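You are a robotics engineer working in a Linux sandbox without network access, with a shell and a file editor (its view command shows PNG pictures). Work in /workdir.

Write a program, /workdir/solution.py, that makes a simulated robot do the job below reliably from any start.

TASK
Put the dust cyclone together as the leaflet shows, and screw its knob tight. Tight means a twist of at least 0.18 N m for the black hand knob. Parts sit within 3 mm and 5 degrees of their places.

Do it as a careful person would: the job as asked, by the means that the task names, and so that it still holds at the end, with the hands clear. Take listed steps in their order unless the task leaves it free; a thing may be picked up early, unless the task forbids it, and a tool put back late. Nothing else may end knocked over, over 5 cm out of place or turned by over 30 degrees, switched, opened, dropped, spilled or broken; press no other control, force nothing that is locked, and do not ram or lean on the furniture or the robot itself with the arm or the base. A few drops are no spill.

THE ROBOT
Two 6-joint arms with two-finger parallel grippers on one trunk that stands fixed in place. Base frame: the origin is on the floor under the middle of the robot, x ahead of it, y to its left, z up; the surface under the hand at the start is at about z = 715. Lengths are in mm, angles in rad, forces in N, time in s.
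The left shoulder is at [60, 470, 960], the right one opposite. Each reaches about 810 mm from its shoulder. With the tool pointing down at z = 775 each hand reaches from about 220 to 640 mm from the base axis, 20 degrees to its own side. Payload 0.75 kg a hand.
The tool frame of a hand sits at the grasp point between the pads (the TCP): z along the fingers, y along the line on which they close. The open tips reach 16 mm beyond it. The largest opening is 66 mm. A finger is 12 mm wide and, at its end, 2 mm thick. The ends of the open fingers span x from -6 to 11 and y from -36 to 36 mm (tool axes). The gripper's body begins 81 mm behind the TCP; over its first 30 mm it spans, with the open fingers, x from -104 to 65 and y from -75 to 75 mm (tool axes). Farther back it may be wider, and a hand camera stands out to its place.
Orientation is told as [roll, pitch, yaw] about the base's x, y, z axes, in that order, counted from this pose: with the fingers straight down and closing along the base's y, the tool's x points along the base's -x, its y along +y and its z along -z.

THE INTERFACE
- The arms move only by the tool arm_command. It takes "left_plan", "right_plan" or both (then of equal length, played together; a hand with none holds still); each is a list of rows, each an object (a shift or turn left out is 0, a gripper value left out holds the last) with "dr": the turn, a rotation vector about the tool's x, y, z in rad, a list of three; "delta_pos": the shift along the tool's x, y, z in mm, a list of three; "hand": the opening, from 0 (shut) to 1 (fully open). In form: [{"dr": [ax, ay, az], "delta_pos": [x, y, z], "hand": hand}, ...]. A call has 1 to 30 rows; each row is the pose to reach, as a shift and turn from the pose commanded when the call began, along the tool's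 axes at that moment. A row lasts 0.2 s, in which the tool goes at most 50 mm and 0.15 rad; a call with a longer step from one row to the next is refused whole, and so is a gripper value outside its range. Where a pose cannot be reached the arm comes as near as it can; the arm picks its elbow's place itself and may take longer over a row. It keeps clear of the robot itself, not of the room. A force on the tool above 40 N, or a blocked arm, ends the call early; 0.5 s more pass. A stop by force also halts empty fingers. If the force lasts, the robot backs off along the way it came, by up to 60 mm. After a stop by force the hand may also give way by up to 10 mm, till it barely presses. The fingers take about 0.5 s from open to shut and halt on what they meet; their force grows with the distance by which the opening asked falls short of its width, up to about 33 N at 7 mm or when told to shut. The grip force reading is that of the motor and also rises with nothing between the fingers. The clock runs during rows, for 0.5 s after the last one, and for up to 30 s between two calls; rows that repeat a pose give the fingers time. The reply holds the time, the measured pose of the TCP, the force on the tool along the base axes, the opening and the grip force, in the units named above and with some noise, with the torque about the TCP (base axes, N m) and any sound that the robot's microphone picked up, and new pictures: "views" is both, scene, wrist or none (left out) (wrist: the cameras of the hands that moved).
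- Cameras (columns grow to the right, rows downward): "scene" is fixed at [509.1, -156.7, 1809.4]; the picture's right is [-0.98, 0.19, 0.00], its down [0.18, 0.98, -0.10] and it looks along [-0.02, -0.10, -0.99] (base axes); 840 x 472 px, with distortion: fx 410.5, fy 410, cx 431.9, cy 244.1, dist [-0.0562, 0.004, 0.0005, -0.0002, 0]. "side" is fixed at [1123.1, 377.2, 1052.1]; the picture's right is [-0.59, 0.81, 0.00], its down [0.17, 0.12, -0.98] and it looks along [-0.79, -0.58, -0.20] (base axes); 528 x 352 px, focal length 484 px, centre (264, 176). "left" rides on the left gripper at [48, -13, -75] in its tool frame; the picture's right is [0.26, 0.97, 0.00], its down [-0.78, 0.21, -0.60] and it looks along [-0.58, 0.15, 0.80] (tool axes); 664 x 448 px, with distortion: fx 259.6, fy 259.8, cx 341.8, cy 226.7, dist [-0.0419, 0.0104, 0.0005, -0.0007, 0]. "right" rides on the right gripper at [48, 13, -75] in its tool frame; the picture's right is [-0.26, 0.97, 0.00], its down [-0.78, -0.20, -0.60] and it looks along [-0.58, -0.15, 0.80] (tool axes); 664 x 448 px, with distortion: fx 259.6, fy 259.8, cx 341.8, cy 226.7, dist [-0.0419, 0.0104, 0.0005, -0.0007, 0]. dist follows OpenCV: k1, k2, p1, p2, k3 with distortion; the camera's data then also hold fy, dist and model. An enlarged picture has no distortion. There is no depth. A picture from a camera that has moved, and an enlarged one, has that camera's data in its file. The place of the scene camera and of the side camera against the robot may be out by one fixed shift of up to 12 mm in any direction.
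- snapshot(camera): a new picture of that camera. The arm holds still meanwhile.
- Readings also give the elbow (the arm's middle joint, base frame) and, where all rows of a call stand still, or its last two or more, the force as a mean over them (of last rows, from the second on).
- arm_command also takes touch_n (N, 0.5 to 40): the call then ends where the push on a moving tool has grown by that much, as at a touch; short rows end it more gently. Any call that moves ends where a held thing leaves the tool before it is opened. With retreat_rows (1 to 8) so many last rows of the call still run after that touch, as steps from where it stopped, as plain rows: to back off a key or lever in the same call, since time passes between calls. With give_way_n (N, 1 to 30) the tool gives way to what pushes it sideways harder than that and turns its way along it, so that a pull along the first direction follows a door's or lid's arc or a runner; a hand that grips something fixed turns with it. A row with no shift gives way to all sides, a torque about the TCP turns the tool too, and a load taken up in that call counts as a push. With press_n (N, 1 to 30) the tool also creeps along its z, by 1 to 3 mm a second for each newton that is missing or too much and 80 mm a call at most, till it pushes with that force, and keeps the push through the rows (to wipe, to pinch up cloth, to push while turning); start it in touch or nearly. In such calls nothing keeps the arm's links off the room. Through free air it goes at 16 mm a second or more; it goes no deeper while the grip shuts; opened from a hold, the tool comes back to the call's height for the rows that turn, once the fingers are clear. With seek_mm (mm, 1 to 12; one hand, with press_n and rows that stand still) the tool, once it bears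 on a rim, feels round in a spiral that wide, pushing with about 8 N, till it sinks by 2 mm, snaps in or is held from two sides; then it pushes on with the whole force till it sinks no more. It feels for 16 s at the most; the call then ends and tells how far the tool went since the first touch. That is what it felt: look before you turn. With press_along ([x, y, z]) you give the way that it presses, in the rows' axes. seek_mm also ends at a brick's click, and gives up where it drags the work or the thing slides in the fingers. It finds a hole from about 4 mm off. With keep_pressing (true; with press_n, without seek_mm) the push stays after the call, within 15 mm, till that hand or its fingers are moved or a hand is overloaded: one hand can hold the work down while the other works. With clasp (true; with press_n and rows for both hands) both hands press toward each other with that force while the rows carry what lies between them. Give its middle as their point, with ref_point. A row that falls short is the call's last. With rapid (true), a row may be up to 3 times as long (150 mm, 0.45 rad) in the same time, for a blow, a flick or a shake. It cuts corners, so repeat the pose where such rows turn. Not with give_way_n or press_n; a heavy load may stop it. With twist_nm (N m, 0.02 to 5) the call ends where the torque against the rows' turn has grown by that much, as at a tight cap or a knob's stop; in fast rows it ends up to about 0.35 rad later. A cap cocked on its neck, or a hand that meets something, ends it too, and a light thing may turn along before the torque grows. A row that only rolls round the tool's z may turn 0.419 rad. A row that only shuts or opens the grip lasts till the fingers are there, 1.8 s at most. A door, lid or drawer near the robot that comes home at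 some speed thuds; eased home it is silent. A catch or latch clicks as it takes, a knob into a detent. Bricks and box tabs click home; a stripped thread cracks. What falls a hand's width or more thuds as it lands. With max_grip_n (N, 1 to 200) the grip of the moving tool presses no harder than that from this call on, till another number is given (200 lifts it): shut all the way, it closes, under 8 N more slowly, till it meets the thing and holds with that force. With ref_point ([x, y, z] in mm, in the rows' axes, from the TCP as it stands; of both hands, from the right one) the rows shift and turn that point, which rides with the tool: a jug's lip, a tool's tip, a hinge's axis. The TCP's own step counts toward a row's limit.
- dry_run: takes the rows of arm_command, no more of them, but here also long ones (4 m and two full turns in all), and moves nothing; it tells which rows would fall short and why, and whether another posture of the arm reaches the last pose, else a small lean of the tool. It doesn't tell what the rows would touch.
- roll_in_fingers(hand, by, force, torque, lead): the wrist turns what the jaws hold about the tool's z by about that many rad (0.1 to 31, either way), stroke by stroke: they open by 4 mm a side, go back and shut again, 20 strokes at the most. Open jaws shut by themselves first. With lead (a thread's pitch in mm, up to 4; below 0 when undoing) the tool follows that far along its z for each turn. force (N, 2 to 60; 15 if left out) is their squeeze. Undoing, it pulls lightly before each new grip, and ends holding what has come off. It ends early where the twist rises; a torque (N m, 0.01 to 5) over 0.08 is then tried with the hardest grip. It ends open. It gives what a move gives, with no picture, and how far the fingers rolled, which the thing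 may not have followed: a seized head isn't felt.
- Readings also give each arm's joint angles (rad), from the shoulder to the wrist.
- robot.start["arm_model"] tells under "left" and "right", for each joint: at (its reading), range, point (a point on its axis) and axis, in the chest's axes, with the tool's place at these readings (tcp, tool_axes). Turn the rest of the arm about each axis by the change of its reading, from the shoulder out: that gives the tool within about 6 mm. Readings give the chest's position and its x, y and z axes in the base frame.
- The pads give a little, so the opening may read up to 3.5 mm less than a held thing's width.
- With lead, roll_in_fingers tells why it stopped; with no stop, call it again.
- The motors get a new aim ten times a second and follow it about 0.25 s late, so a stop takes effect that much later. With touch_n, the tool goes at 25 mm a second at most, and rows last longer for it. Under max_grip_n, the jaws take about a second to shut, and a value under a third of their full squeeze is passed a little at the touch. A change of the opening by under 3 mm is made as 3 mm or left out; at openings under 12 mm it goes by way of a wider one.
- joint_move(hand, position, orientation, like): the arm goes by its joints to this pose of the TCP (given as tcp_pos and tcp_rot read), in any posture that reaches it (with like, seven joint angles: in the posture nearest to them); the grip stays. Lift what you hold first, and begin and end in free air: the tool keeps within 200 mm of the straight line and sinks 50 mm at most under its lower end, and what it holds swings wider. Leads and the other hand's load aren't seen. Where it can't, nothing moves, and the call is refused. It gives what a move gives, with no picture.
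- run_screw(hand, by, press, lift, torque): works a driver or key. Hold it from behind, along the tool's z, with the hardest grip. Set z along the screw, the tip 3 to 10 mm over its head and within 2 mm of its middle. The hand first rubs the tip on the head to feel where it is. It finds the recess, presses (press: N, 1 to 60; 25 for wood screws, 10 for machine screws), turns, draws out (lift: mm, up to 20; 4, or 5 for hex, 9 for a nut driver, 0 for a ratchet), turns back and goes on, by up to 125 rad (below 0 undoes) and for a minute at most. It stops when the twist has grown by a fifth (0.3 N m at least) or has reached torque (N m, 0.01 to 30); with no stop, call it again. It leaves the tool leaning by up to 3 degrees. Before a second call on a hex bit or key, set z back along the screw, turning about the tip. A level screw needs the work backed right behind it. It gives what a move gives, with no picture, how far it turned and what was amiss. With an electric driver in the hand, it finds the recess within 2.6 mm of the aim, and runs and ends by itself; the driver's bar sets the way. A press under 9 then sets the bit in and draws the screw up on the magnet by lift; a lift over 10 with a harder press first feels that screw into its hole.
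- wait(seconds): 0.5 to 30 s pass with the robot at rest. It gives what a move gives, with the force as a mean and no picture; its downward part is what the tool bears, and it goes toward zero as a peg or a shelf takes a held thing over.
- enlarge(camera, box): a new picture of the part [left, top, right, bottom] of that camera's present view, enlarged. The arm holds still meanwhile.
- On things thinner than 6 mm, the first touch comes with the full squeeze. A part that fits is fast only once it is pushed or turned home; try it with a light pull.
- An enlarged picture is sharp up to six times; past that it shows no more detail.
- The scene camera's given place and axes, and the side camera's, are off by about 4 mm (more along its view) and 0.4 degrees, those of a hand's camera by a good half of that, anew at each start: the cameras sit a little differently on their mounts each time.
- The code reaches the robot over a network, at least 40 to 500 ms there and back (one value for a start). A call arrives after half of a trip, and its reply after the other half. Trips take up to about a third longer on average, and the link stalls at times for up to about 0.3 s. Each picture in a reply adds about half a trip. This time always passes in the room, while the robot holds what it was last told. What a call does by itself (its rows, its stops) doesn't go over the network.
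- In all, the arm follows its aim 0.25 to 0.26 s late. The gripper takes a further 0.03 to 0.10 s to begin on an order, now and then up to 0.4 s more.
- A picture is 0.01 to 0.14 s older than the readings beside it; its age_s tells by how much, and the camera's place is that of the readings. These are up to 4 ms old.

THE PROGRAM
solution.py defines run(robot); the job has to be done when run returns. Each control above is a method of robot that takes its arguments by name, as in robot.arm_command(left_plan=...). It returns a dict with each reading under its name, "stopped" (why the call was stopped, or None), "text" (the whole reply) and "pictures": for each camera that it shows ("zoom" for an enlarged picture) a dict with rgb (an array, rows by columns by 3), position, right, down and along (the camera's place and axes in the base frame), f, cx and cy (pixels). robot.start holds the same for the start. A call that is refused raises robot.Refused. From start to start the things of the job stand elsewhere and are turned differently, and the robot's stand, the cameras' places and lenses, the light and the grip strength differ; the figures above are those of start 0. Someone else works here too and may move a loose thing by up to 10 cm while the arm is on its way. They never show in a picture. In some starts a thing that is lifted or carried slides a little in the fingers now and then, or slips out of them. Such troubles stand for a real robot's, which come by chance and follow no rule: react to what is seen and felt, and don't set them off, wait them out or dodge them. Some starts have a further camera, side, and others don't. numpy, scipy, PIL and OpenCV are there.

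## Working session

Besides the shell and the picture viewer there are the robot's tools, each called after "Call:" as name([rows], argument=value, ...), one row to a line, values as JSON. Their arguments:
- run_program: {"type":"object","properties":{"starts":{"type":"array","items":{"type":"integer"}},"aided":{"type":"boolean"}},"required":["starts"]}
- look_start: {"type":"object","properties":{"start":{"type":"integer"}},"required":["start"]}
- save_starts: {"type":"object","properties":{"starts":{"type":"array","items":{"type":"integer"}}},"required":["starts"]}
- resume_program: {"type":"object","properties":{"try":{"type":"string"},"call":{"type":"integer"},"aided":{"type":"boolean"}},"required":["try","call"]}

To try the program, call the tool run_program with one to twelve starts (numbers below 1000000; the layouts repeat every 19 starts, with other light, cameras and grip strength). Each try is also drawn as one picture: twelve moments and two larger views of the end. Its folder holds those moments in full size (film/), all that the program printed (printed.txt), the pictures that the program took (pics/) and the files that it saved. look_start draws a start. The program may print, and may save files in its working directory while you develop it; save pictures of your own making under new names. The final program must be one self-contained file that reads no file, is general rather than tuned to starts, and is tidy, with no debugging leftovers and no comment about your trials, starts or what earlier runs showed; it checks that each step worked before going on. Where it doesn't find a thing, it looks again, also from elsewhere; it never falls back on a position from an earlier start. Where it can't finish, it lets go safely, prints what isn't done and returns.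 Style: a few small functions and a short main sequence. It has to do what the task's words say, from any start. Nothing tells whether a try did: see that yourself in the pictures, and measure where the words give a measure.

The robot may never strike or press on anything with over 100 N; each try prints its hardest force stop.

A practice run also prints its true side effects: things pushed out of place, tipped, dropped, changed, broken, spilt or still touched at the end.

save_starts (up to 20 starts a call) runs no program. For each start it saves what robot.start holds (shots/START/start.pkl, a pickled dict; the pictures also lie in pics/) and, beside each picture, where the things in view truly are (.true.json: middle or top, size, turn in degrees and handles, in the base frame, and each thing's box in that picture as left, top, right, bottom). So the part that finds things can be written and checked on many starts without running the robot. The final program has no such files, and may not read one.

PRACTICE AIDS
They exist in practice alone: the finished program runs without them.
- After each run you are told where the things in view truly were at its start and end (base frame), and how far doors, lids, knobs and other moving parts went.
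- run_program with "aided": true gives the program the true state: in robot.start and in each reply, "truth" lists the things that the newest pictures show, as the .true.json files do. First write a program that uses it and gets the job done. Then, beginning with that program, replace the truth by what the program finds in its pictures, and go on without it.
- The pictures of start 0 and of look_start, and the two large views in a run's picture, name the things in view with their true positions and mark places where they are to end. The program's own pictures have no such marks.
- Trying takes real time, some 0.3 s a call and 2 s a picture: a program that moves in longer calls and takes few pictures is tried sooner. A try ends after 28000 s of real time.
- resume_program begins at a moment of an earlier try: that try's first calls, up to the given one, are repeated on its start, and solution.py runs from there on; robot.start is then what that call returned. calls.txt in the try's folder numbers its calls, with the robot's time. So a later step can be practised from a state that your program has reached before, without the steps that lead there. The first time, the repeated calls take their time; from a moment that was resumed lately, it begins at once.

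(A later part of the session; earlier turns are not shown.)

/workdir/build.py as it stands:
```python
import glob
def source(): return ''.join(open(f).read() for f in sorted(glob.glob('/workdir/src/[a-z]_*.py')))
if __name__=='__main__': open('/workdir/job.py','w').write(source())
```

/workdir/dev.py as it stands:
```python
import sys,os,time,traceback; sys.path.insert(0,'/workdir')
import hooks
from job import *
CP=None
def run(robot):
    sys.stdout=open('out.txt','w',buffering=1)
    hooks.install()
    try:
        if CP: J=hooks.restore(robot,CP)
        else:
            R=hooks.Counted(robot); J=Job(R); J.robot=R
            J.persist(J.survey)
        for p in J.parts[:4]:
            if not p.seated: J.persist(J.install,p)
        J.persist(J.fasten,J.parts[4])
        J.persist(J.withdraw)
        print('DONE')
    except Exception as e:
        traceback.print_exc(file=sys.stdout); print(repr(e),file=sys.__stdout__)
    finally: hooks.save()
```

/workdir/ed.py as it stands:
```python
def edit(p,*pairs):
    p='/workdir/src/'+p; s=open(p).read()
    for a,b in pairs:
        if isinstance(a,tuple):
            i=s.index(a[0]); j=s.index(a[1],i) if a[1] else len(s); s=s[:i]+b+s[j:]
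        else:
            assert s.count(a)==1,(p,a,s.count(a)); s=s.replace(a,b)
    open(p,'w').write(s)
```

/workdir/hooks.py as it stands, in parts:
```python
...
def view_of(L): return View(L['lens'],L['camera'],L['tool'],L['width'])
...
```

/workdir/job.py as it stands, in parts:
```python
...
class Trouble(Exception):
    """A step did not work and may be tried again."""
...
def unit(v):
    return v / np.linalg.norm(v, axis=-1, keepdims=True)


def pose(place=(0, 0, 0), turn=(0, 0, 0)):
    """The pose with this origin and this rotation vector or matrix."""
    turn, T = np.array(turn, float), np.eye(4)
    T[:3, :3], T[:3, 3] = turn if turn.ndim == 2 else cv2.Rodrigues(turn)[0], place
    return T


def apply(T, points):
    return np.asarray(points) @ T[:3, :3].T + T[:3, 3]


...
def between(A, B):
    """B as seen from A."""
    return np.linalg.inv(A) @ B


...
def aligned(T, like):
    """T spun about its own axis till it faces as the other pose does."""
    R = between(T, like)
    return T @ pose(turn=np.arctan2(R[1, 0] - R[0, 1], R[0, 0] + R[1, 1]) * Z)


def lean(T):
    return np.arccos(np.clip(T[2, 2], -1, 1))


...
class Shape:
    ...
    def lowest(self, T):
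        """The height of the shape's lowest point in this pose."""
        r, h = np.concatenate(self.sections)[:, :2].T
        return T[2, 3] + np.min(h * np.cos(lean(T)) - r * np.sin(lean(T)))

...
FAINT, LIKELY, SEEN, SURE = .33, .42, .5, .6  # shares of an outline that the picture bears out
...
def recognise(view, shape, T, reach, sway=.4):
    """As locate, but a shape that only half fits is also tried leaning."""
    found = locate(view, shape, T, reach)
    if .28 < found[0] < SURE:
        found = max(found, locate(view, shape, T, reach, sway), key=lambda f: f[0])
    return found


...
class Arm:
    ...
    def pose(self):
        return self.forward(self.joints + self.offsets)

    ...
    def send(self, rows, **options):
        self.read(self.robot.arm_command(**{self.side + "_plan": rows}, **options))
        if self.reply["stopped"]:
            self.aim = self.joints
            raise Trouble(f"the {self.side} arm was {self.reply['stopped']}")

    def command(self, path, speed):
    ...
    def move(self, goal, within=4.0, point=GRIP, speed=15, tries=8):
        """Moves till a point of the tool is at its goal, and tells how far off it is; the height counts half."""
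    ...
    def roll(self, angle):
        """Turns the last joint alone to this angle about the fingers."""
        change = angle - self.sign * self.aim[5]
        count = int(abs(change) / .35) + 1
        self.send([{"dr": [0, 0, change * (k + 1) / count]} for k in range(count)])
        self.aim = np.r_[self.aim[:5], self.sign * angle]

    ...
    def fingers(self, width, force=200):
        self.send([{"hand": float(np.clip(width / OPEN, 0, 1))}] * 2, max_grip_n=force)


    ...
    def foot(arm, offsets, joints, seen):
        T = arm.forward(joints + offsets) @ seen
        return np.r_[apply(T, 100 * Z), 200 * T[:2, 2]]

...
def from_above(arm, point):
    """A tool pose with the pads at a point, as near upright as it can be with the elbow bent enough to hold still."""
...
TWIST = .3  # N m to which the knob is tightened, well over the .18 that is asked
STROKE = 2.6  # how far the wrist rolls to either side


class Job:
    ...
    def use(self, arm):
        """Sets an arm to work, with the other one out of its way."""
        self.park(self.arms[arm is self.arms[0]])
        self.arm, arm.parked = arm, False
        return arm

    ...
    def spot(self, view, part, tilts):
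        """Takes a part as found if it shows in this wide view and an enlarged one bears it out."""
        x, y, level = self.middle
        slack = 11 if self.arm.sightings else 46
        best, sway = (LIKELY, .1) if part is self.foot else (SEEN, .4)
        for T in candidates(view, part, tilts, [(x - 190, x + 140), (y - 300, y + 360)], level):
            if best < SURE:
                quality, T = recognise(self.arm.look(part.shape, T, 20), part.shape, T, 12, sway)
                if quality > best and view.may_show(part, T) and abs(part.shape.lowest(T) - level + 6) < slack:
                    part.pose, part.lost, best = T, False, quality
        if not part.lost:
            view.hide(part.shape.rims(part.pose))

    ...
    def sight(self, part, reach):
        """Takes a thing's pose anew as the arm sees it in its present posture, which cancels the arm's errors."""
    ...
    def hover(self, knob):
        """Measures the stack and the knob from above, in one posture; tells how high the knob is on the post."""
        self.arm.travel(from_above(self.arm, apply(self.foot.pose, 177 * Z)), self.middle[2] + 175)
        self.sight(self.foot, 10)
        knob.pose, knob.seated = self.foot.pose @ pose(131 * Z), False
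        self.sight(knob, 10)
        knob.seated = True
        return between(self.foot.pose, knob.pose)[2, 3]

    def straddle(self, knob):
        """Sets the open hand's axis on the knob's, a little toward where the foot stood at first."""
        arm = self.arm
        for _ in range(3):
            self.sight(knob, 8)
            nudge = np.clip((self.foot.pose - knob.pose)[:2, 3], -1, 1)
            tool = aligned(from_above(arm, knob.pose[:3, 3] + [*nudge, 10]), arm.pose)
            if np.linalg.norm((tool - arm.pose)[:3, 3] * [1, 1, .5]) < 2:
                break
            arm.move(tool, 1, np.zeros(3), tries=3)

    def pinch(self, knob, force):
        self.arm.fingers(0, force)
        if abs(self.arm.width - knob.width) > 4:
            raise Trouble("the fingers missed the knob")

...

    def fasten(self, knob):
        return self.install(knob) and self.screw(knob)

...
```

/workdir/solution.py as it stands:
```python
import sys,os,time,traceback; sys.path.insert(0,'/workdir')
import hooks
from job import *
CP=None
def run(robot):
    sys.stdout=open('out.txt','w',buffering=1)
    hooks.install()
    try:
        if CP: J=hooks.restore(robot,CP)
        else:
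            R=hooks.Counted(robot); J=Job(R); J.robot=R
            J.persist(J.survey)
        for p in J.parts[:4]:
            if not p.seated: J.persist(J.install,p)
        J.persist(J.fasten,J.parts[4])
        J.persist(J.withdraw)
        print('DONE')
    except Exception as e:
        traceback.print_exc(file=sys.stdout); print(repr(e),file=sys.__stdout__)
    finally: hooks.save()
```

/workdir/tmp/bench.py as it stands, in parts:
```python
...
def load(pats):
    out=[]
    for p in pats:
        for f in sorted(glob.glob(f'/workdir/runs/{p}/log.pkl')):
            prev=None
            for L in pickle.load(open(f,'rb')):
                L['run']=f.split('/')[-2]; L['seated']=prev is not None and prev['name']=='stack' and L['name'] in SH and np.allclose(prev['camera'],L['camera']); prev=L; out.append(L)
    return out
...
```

View /workdir/tmp/a.png

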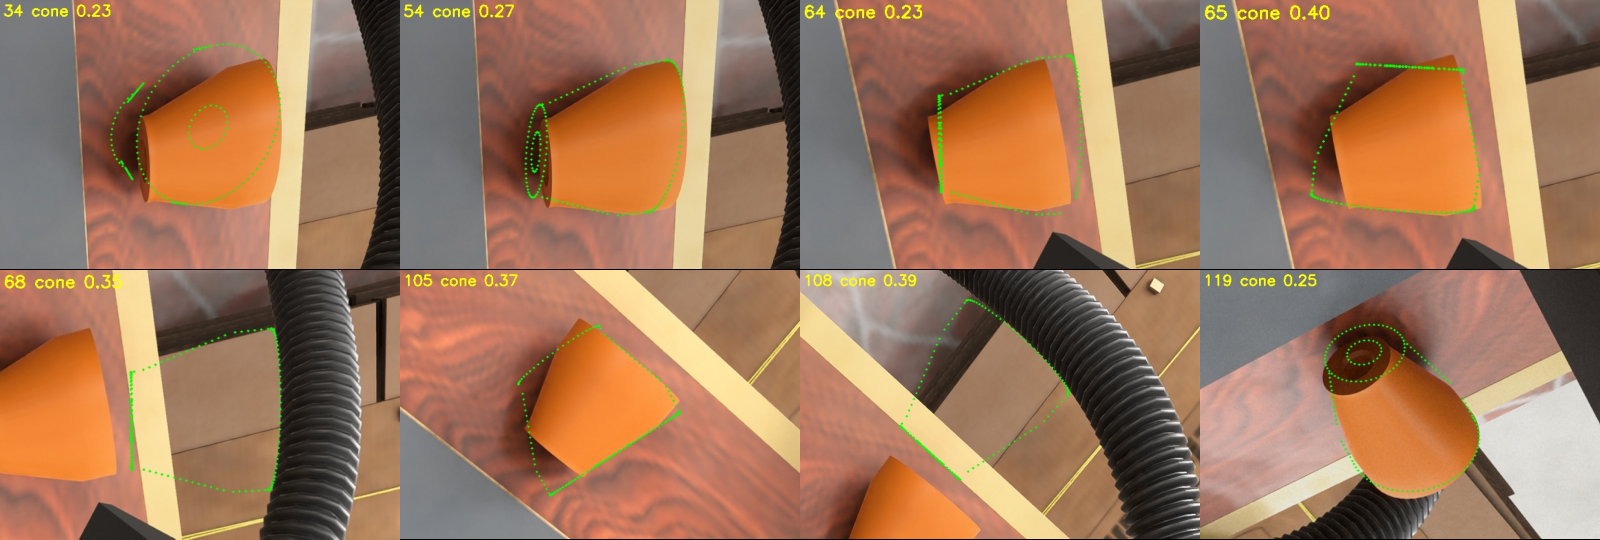

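```bash
cd /workdir && python3 - <<'E'
from ed import edit
edit('c_vision.py',
('''    """As locate, but a shape that only half fits is also tried leaning."""''','''    """As locate, but a shape that is tilted or only half fits is also tried leaning otherwise."""'''),
("    if .28 < found[0] < SURE:","    if found[0] < SURE and (found[0] > .28 or lean(T) > .2):"))
edit('d_arm.py',
('''        if self.reply["stopped"]:
            self.aim = self.joints
            raise Trouble(f"the {self.side} arm was {self.reply['stopped']}")
''','''        if self.reply["stopped"]:
            self.aim = self.joints
            raise Trouble(f"the {self.side} arm was {self.reply['stopped'].split(';')[0]}")
'''))
edit('f_job.py',
("(y - 300, y + 360)], level):","(y - 300, y + 360)], level - 6):"),
("STROKE = 2.6  # how far the wrist rolls to either side\n","STROKE = 2.6  # how far the wrist rolls to either side\nPITCH, LOOSE = 1.25, 127.7  # the thread's pitch; the knob's height when it is just clear of the dome\n"),
(('    def straddle(','    def fasten('),'''    def pinch(self, knob, angle, force):
        """Rolls the open hand back, sets its axis on the knob's and grips; tells the friction of that roll."""
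        arm = self.arm
        arm.roll(-angle)
        friction = -arm.twist
        for _ in range(3):
            self.sight(knob, 8)
            nudge = np.clip((self.foot.pose - knob.pose)[:2, 3], -1, 1)  # back toward where the foot stood
            tool = aligned(from_above(arm, knob.pose[:3, 3] + [*nudge, 10]), arm.pose)
            if np.linalg.norm((tool - arm.pose)[:3, 3] * [1, 1, .5]) < 2:
                break
            arm.move(tool, 1, np.zeros(3), tries=3)
        print("stroke", round(angle, 2), between(self.foot.pose, knob.pose)[:3, 3], np.degrees(lean(knob.pose)).round(1), "lean", round(180 - np.degrees(lean(arm.pose)), 1), "in tool", between(arm.pose, knob.pose)[:3, 3], round(friction, 2))  # DEBUG
        arm.fingers(0, force)
        if abs(arm.width - knob.width) > 4:
            raise Trouble("the fingers missed the knob")
        return max(friction, .08)

    def spin_down(self, knob):
        """Runs the knob down till it nearly bears, with a grip too light to rock the stack."""
        height = self.hover(knob)
        for _ in range(12):
            stroke = min(STROKE, (height - LOOSE) * np.pi / PITCH)
            if stroke > .4:
                self.pinch(knob, stroke, 4)
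                self.arm.roll(stroke)
                self.arm.fingers(knob.width + 13)
                height = (height + between(self.foot.pose, knob.pose)[2, 3]) / 2 - stroke * PITCH / np.pi

    def tighten(self, knob):
        """One short stroke in small steps with the hardest grip; tells whether the knob came to bear the twist."""
        arm, wanted = self.arm, self.pinch(knob, .4, 200) + TWIST
        for angle in np.arange(-.36, .45, .04):
            arm.roll(angle)
            twist = arm.twist
            print("  twist", round(angle, 2), round(arm.twist, 2), arm.width)  # DEBUG
            if twist > wanted:
                break
        arm.fingers(knob.width + 13)
        return twist > wanted

    def screw(self, knob):
        """Tells whether the knob has been brought to lie tight on the dome."""
        self.use(min(self.arms, key=lambda a: np.linalg.norm(a.shoulder - self.middle))).fingers(knob.width + 13)
        self.spin_down(knob)
        return any(self.tighten(knob) for _ in range(10)) and self.hover(knob) < 129

'''),
('''        knob.seated = True
''','''        knob.seated = True
        print("knob at", between(self.foot.pose, knob.pose)[:3, 3], np.degrees(lean(self.foot.pose)).round(1))  # DEBUG
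'''))
E
python3 build.py; cat > tmp/re.py <<'E'
import sys,pickle,glob,time; sys.path.insert(0,'/workdir')
from job import *
import job,hooks
np.set_printoptions(suppress=True,precision=1)
L={l['n']:l for l in pickle.load(open(f'runs/{sys.argv[1]}/log.pkl','rb')) if l['name']!='survey'}
for n in map(int,sys.argv[2].split(',')):
    l=L[n]; v=hooks.view_of(l); sh=getattr(job,l['name'].upper()); t0=time.time()
    ray=unit(l['T0'][:3,3]-v.camera[:3,3])
    q,T=recognise(v,sh,pose(ray*6/-ray[2])@l['T0'],12)
    print(n,f"{l['q']:.2f} -> {q:.2f}",apply(T,sh.height/2*Z),np.degrees(lean(T)).round(),'lowest',sh.lowest(T).round(1),f'{time.time()-t0:.1f}')
E
mv tmp/re.py tmp/redo.py; python3 tmp/redo.py 031_start51 54,59,64,65,69,104,119,48,58
```

```text
54 0.27 -> 0.87 [338.7 245.1 733.7] 73.0 lowest 710.8 1.6
59 0.24 -> 0.88 [338.9 245.9 734.3] 73.0 lowest 711.3 1.6
64 0.23 -> 0.91 [337.3 243.8 734.1] 74.0 lowest 711.0 1.6
65 0.40 -> 0.39 [328.4 238.3 752.8] 87.0 lowest 726.3 1.6
69 0.21 -> 0.95 [337.4 246.5 736.2] 73.0 lowest 713.3 1.4
104 0.20 -> 0.93 [336.3 243.8 734. ] 73.0 lowest 711.0 1.5
119 0.25 -> 0.76 [337.8 243.8 733.1] 73.0 lowest 710.2 1.5
48 0.16 -> 0.22 [285.7 202.  751. ] 89.0 lowest 724.3 1.6
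58 0.23 -> 0.28 [341.3 242.8 748.2] 92.0 lowest 720.6 1.5
```

```bash
cd /workdir && ls && ls src && wc -l src/*.py job.py && cat mk.py && cat sm.sh
```

```text
__pycache__
build.py
dev.py
ed.py
hooks.py
job.py
job_old1.py
job_old3.py
mk.py
pics
runs
shapes.py
shots
sm.sh
solution.py
src
src_old1
src_old2
src_old3
start0
tmp
vis.py
a_geometry.py
b_shapes.py
c_vision.py
d_arm.py
e_plan.py
f_job.py
    68 src/a_geometry.py
   109 src/b_shapes.py
   221 src/c_vision.py
   183 src/d_arm.py
    75 src/e_plan.py
   356 src/f_job.py
  1012 job.py
  2024 total
"usage: mk.py [run call]  -> writes solution.py as a dev driver"
import sys,subprocess,glob
subprocess.run(['python3','/workdir/build.py'])
s=open('/workdir/dev.py').read()
if len(sys.argv)>1:
    cp=f'{sys.argv[1]}/cp_{sys.argv[2]}.pkl'; assert glob.glob('/workdir/runs/'+cp)
    s=s.replace("CP=None",f"CP={cp!r}")
open('/workdir/solution.py','w').write(s)
#!/bin/bash
for d in /workdir/runs/$1*; do echo "== $(basename $d)"; grep -v '^  ' $d/out.txt | sed 's/CHECKPOINT  call/@/' | cut -c1-${2:-170} | awk '/^@/{printf "%s ",$0; next}{print}'; done
```

```bash
cd /workdir && cat src/f_job.py
```

```text
# ---------------------------------------------------------------- the job

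CARRY = BOARD + 185  # the height at which a part's underside, or an empty hand, travels
LOOKOUTS = [(-60, -110), (30, -110), (-60, 130), (30, 130), (-130, 230), (90, 230), (90, -40), (-130, -170)]
TWIST = .3  # N m to which the knob is tightened, well over the .18 that is asked
STROKE = 2.6  # how far the wrist rolls to either side
PITCH, LOOSE = 1.25, 127.7  # the thread's pitch; the knob's height when it is just clear of the dome


class Job:
    def __init__(self, robot):
        self.arms = [Arm(robot, "left"), Arm(robot, "right")]
        self.arm = self.arms[0]  # the one at work
        self.parts, self.foot = make_parts(), Part("foot", FOOT)
        self.middle = np.array([400, 0, BOARD])  # of the work place; the foot's place once that is known

    def park(self, arm):
        if not arm.parked:
            arm.travel(pose(arm.shoulder + [330, arm.sign * 90, 110], np.pi * Y), CARRY + 70, 30)
            arm.parked = True

    def use(self, arm):
        """Sets an arm to work, with the other one out of its way."""
        self.park(self.arms[arm is self.arms[0]])
        self.arm, arm.parked = arm, False
        return arm

    def things(self, without=None):
        """The shapes and poses of all that is known to stand about."""
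        return [(p.shape, p.pose) for p in [self.foot] + self.parts if not (p.lost or p.seated or p is without)]

    # finding things

    def look_down(self, place, swing):
        """A wide view of a place from the arm on that side, with the known things left out."""
        arm = self.use(self.arms[int(place[1] < self.middle[1])])
        target = self.middle + np.clip(place - self.middle, [-130, -170, 0], [90, 230, 0])
        tilt = np.clip((target[0] - 300) / 380 - .24, -.3, .3)
        arm.travel(view_pose(arm, target, 380, tilt, swing * arm.sign), CARRY, 30)
        view = arm.look()
        for shape, T in self.things():
            view.hide(shape.rims(T))
        if not self.foot.lost:
            view.hide(self.middle + list(itertools.product(*SPOUT.T)))
        return view

    def spot(self, view, part, tilts):
        """Takes a part as found if it shows in this wide view and an enlarged one bears it out."""
        x, y, level = self.middle
        slack = 11 if self.arm.sightings else 46
        best, sway = (LIKELY, .1) if part is self.foot else (SEEN, .4)
        for T in candidates(view, part, tilts, [(x - 190, x + 140), (y - 300, y + 360)], level - 6):
            if best < SURE:
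                quality, T = recognise(self.arm.look(part.shape, T, 20), part.shape, T, 12, sway)
                if quality > best and view.may_show(part, T) and abs(part.shape.lowest(T) - level + 6) < slack:
                    part.pose, part.lost, best = T, False, quality
        if not part.lost:
            view.hide(part.shape.rims(part.pose))

    def find(self, parts):
        """Looks for lost parts from one place after another. At first they are taken to be standing."""
        near = [part.pose[:3, 3] for part in parts if part.pose is not None]
        places = [self.middle + [x, y, 0] for x, y in LOOKOUTS]
        looks = [(place, -.5, False) for place in places[:4] if not near]
        looks += [(place, swing, True) for swing in (-.5, .2) for place in near + places]
        for place, swing, fallen in looks:
            if any(part.lost for part in parts):
                view = self.look_down(place, swing)
                for part in filter(lambda p: p.lost, parts):
                    self.spot(view, part, (0, *part.rests) if fallen else (0,))
        if any(part.lost for part in parts):
            raise Failure("not found: " + ", ".join(part.name for part in parts if part.lost))

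    def calibrate(self, arm):
        """Views the foot from several sides to learn where the arm truly is."""
        for tilt, swing in ((.15, 0), (.45, .6), (.45, -.6), (0, 0), (.3, .3), (.3, -.3)):
            if len(arm.sightings) < 4:
                self.use(arm).travel(view_pose(arm, apply(self.foot.pose, 60 * Z), 260, tilt, swing), CARRY + 10, 15)
                reach, sway = (20, .04) if arm.sightings else (55, .1)
                quality, T = locate(arm.look(FOOT, self.foot.pose, reach + 5), FOOT, self.foot.pose, reach, sway)
                if quality > SEEN:
                    arm.sightings.append((arm.joints, between(arm.pose, T)))
                    self.foot.pose = calibrate(self.arms)
                    self.middle = self.foot.pose[:3, 3]
        if len(arm.sightings) < 3:
            self.foot.lost = True
            raise Trouble(f"the {arm.side} hand's camera does not make out the foot")

    def survey(self):
        self.find([self.foot])
        for arm in self.arms[::-1]:
            self.calibrate(arm)
        self.find(self.parts)
        return True

    def sight(self, part, reach):
        """Takes a thing's pose anew as the arm sees it in its present posture, which cancels the arm's errors."""
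        view = self.arm.look(part.shape, part.pose, reach + 8)
        quality = 0
        if part is self.foot:
            quality, T = locate(view, part.shape, pose(part.pose[:3, 3]), reach, upright=True)
        if quality < LIKELY:
            quality, T = recognise(view, part.shape, part.pose, reach, .1 if part is self.foot else .4)
        part.lost = quality < (FAINT if part is self.foot or part.seated else LIKELY)
        if part.lost:
            raise Trouble(f"the {part.name} is no longer where it was")
        part.pose = T

    def in_hand(self):
        """Measures the held part's pose in the tool frame."""
        arm, part = self.arm, self.arm.part
        view = arm.look(part.shape, arm.pose @ arm.held, 16)
        found = locate(view, part.shape, view.tool @ arm.held, 4)
        if found[0] < SURE:
            found = max(found, locate(view, part.shape, view.tool @ arm.held, 14, .3), key=lambda f: f[0])
        if found[0] < FAINT or not arm.holds():
            raise Trouble(f"the {part.name} does not sit in the hand")
        arm.held = between(view.tool, found[1])

    def over_foot(self, part):
        return np.hypot(*apply(between(self.foot.pose, part.pose), part.shape.height / 2 * Z)[:2]) < 50

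    def is_seated(self, part):
        """Looks at the stack, if need be from two places. A part that sits askew on it gets that pose."""
        arm, seat = self.arm, self.foot.pose @ pose(part.seat * Z)
        for again in (False, True):
            if again:
                arm.travel(view_pose(arm, apply(self.foot.pose, 90 * Z), 220, .3), CARRY + 10, 15)
            view = arm.look(part.stack, self.foot.pose, 25)
            quality, part.pose = locate(view, part.shape, seat, 8)
            x, y, z = between(seat, part.pose)[:3, 3]
            if quality > LIKELY and np.hypot(x, y) < 9 and -10 < z < 3.5 and lean(between(seat, part.pose)) < .07:
                part.lost = False
                return True
        quality, part.pose = max((recognise(view, part.shape, pose(up * Z) @ seat, 25) for up in range(0, 110, 22)),
                                 key=lambda f: f[0])
        part.lost = quality < SEEN
        return False

    # planning

    def plan(self, part):
        """The arm for a part and its tool poses at the pick and on the post. The last is None if the part has to be
        stood up and gripped anew first."""
        room, direct, by_stages = Room(self.middle, self.things(part)), [], []
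        seat = self.foot.pose @ pose(part.release * Z)
        for arm, tilt in itertools.product(self.arms, np.radians([5, -5, 15, 25, *range(-140, 150, 10)])):
            cost, there = best_hold(arm, room, part, part.pose, tilt, lambda T: approach(arm, T))
            by_stages.append((cost + (tilt / .5 - .2) ** 2, arm, there, None))
            if -.55 < tilt < .72:
                more, here = best_hold(arm, room, part, seat, tilt, lambda T: [T, pose((150 - part.release) * Z) @ T])
                direct.append((cost + more + (tilt / .3) ** 2, arm, there, here))
        for plans, limit in ((direct, 12), (by_stages, np.inf)):
            cost, *plan = min(plans, key=lambda p: p[0])
            if cost < limit:
                return plan
        part.lost = True
        raise Trouble(f"no hand reaches the {part.name}")

    def free_place(self):
        """A tool pose that puts the held part on a free place of the board, as near upright as it can."""
        arm, part = self.arm, self.arm.part
        room, plans = Room(self.middle, self.things()), []
        tilt = np.arctan2(-arm.held[0, 2], -arm.held[2, 2])
        for x, y in itertools.product((-105, -65, -25, 15), (-215, -165, -115, 115, 165, 215)):
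            T = pose(self.middle + [x, y, 0])
            space = min(shape.distance(between(S, T)[:3, 3] + 10 * Z) for shape, S in room.things) - part.shape.radius
            for slant in np.unique(np.clip(tilt, [-1, -.85, -.6], [1, .85, .6])) if space > 15 else ():
                cost, tool = best_hold(arm, room, part, T, slant, lambda S: approach(arm, S))
                plans.append((cost + 10 * abs(tilt - slant) + 30 / space + np.exp((250 - T[0, 3]) / 15), tool))
        cost, tool = min(plans, key=lambda p: p[0], default=(np.inf, None))
        if cost == np.inf:
            raise Failure(f"there is no free place for the {part.name}")
        return pose((self.middle[2] - part.shape.lowest(tool @ arm.held)) * Z) @ tool

    # handling

    def pick(self, part, tool):
        arm, planned, hold = self.arm, part.pose, between(part.pose, tool)
        arm.travel(tool @ pose(-60 * Z), CARRY)
        arm.fingers(part.width + 16)
        for reach, back, within in ((15, 26, 2), (5, 0, 1.5)):
            self.sight(part, reach)
            if np.linalg.norm(part.pose[:3, 2] - planned[:3, 2]) > .15:
                raise Trouble(f"the {part.name} lies otherwise than it seemed")
            if arm.move(aligned(part.pose, planned) @ hold @ pose(-back * Z), within, speed=8, tries=4) > 6:
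                raise Trouble(f"the hand does not get to the {part.name}")
        arm.fingers(0)
        arm.part, arm.held, part.lost = part, between(arm.pose, part.pose), True
        if not arm.holds():
            raise Trouble(f"the fingers missed the {part.name}")
        arm.step(pose(40 * Z) @ arm.pose, 10)
        self.in_hand()

    def release(self, rise):
        arm = self.arm
        arm.fingers(arm.part.width + 9)
        arm.part.pose, arm.part = arm.pose @ arm.held, None
        arm.step(arm.within_reach(pose(rise * Z) @ arm.pose, REACH + 2), 10)

    def set_down(self):
        arm, part, tool = self.arm, self.arm.part, self.free_place()
        arm.travel(pose(25 * Z) @ tool, CARRY + part.shape.height + 10)
        self.in_hand()
        tool = pose((self.middle[2] - part.shape.lowest(tool @ arm.held)) * Z) @ tool
        arm.move(pose(6 * Z) @ tool, 2, speed=6, tries=3)
        arm.step(pose(-1 * Z) @ tool, 3)
        self.release(50)
        part.lost = lean(part.pose) > .1

    def place(self, facing):
        """Lowers the held part onto the stack. Where it meets a rim it is lifted and tried a little aside."""
        arm, part = self.arm, self.arm.part

        def tool(height, aside=np.zeros(3)):
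            return aligned(self.foot.pose @ pose(height * Z + aside), facing @ arm.held) @ np.linalg.inv(arm.held)

        def mouth():
            return apply(between(self.foot.pose, arm.pose @ arm.held), part.mouth * Z) - part.mouth * Z

        arm.travel(arm.within_reach(tool(165), REACH), tool(CARRY - BOARD)[2, 3])
        self.in_hand()
        stray = np.zeros(3)
        for k in range(12):
            aside = .55 * np.sqrt(max(k - 1, 0)) * np.array([np.cos(2.4 * k), np.sin(2.4 * k), 0])
            arm.move(tool(part.narrow + 5, aside - stray), .8, apply(arm.held, part.mouth * Z), 8, 10)
            arm.step(tool(part.narrow - 6, aside - stray), 3)
            landed = mouth()
            if landed[2] > part.narrow - 4:
                arm.step(tool(part.narrow - 7, aside), 3)
            self.in_hand()
            print("peck", k, aside, landed, mouth())  # DEBUG
            if mouth()[2] < part.narrow - 3:
                break
            stray += .5 * (landed - aside) * [1, 1, 0]
        else:
            raise Trouble(f"the {part.name} does not go onto the stack")
        for _ in range(7):
            if mouth()[2] > part.release + 2.5:
                arm.step(tool(max(mouth()[2] - 25, part.release), aside), 6)
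        print("end", mouth())  # DEBUG
        self.release(max(25, 150 - part.release - part.grip))

    def let_go(self):
        """Puts down what the hand still holds after a mishap, and draws the open hand up."""
        arm = self.arm
        if arm.holds():
            arm.rise(arm.pose[2, 3] + self.middle[2] + 165 - arm.part.shape.lowest(arm.pose @ arm.held))
            self.set_down()
        elif arm.part:
            self.release(0)
        if arm.width < OPEN - 5:
            arm.fingers(OPEN)
        arm.rise(CARRY)

    def install(self, part):
        """Tells whether a part is in its seat; if it is not, takes it a step on its way there."""
        if not part.seated and self.over_foot(part) and self.is_seated(part):
            part.seated, self.foot.shape = True, part.stack
        self.find([self.foot])
        if part.seated:
            return True
        self.find([part])
        arm, there, here = self.plan(part)
        print(part.name, arm.side, np.degrees([lean(part.pose), np.pi - lean(there), np.pi - lean(here) if here is not None else -1]))  # DEBUG
        self.use(arm)
        if here is not None and not self.over_foot(part):
            arm.travel(pose((max(part.narrow + 5, 160 - part.grip) - part.release) * Z) @ here, CARRY)
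            self.sight(self.foot, 10)
        self.pick(part, there)
        if here is None:
            self.set_down()
        else:
            self.place(here)
        return False

    # screwing

    def hover(self, knob):
        """Measures the stack and the knob from above, in one posture; tells how high the knob is on the post."""
        self.arm.travel(from_above(self.arm, apply(self.foot.pose, 177 * Z)), self.middle[2] + 175)
        self.sight(self.foot, 10)
        knob.pose, knob.seated = self.foot.pose @ pose(131 * Z), False
        self.sight(knob, 10)
        knob.seated = True
        print("knob at", between(self.foot.pose, knob.pose)[:3, 3], np.degrees(lean(self.foot.pose)).round(1))  # DEBUG
        return between(self.foot.pose, knob.pose)[2, 3]

    def pinch(self, knob, angle, force):
        """Rolls the open hand back, sets its axis on the knob's and grips; tells the friction of that roll."""
        arm = self.arm
        arm.roll(-angle)
        friction = -arm.twist
        for _ in range(3):
            self.sight(knob, 8)
            nudge = np.clip((self.foot.pose - knob.pose)[:2, 3], -1, 1)  # back toward where the foot stood
            tool = aligned(from_above(arm, knob.pose[:3, 3] + [*nudge, 10]), arm.pose)
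            if np.linalg.norm((tool - arm.pose)[:3, 3] * [1, 1, .5]) < 2:
                break
            arm.move(tool, 1, np.zeros(3), tries=3)
        print("stroke", round(angle, 2), between(self.foot.pose, knob.pose)[:3, 3], np.degrees(lean(knob.pose)).round(1), "lean", round(180 - np.degrees(lean(arm.pose)), 1), "in tool", between(arm.pose, knob.pose)[:3, 3], round(friction, 2))  # DEBUG
        arm.fingers(0, force)
        if abs(arm.width - knob.width) > 4:
            raise Trouble("the fingers missed the knob")
        return max(friction, .08)

    def spin_down(self, knob):
        """Runs the knob down till it nearly bears, with a grip too light to rock the stack."""
        height = self.hover(knob)
        for _ in range(12):
            stroke = min(STROKE, (height - LOOSE) * np.pi / PITCH)
            if stroke > .4:
                self.pinch(knob, stroke, 4)
                self.arm.roll(stroke)
                self.arm.fingers(knob.width + 13)
                height = (height + between(self.foot.pose, knob.pose)[2, 3]) / 2 - stroke * PITCH / np.pi

    def tighten(self, knob):
        """One short stroke in small steps with the hardest grip; tells whether the knob came to bear the twist."""
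        arm, wanted = self.arm, self.pinch(knob, .4, 200) + TWIST
        for angle in np.arange(-.36, .45, .04):
            arm.roll(angle)
            twist = arm.twist
            print("  twist", round(angle, 2), round(arm.twist, 2), arm.width)  # DEBUG
            if twist > wanted:
                break
        arm.fingers(knob.width + 13)
        return twist > wanted

    def screw(self, knob):
        """Tells whether the knob has been brought to lie tight on the dome."""
        self.use(min(self.arms, key=lambda a: np.linalg.norm(a.shoulder - self.middle))).fingers(knob.width + 13)
        self.spin_down(knob)
        return any(self.tighten(knob) for _ in range(10)) and self.hover(knob) < 129

    def fasten(self, knob):
        return self.install(knob) and self.screw(knob)

    def persist(self, step, *arguments):
        """Repeats a step, each time with a free hand, till it reports success."""
        for _ in range(14):
            try:
                self.let_go()
                if step(*arguments):
                    return
            except Trouble as trouble:
                print(f"Trying again: {trouble}.")
        raise Failure("too many attempts")

    def withdraw(self):
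        self.let_go()
        for arm in self.arms:
            self.park(arm)
        return True
```

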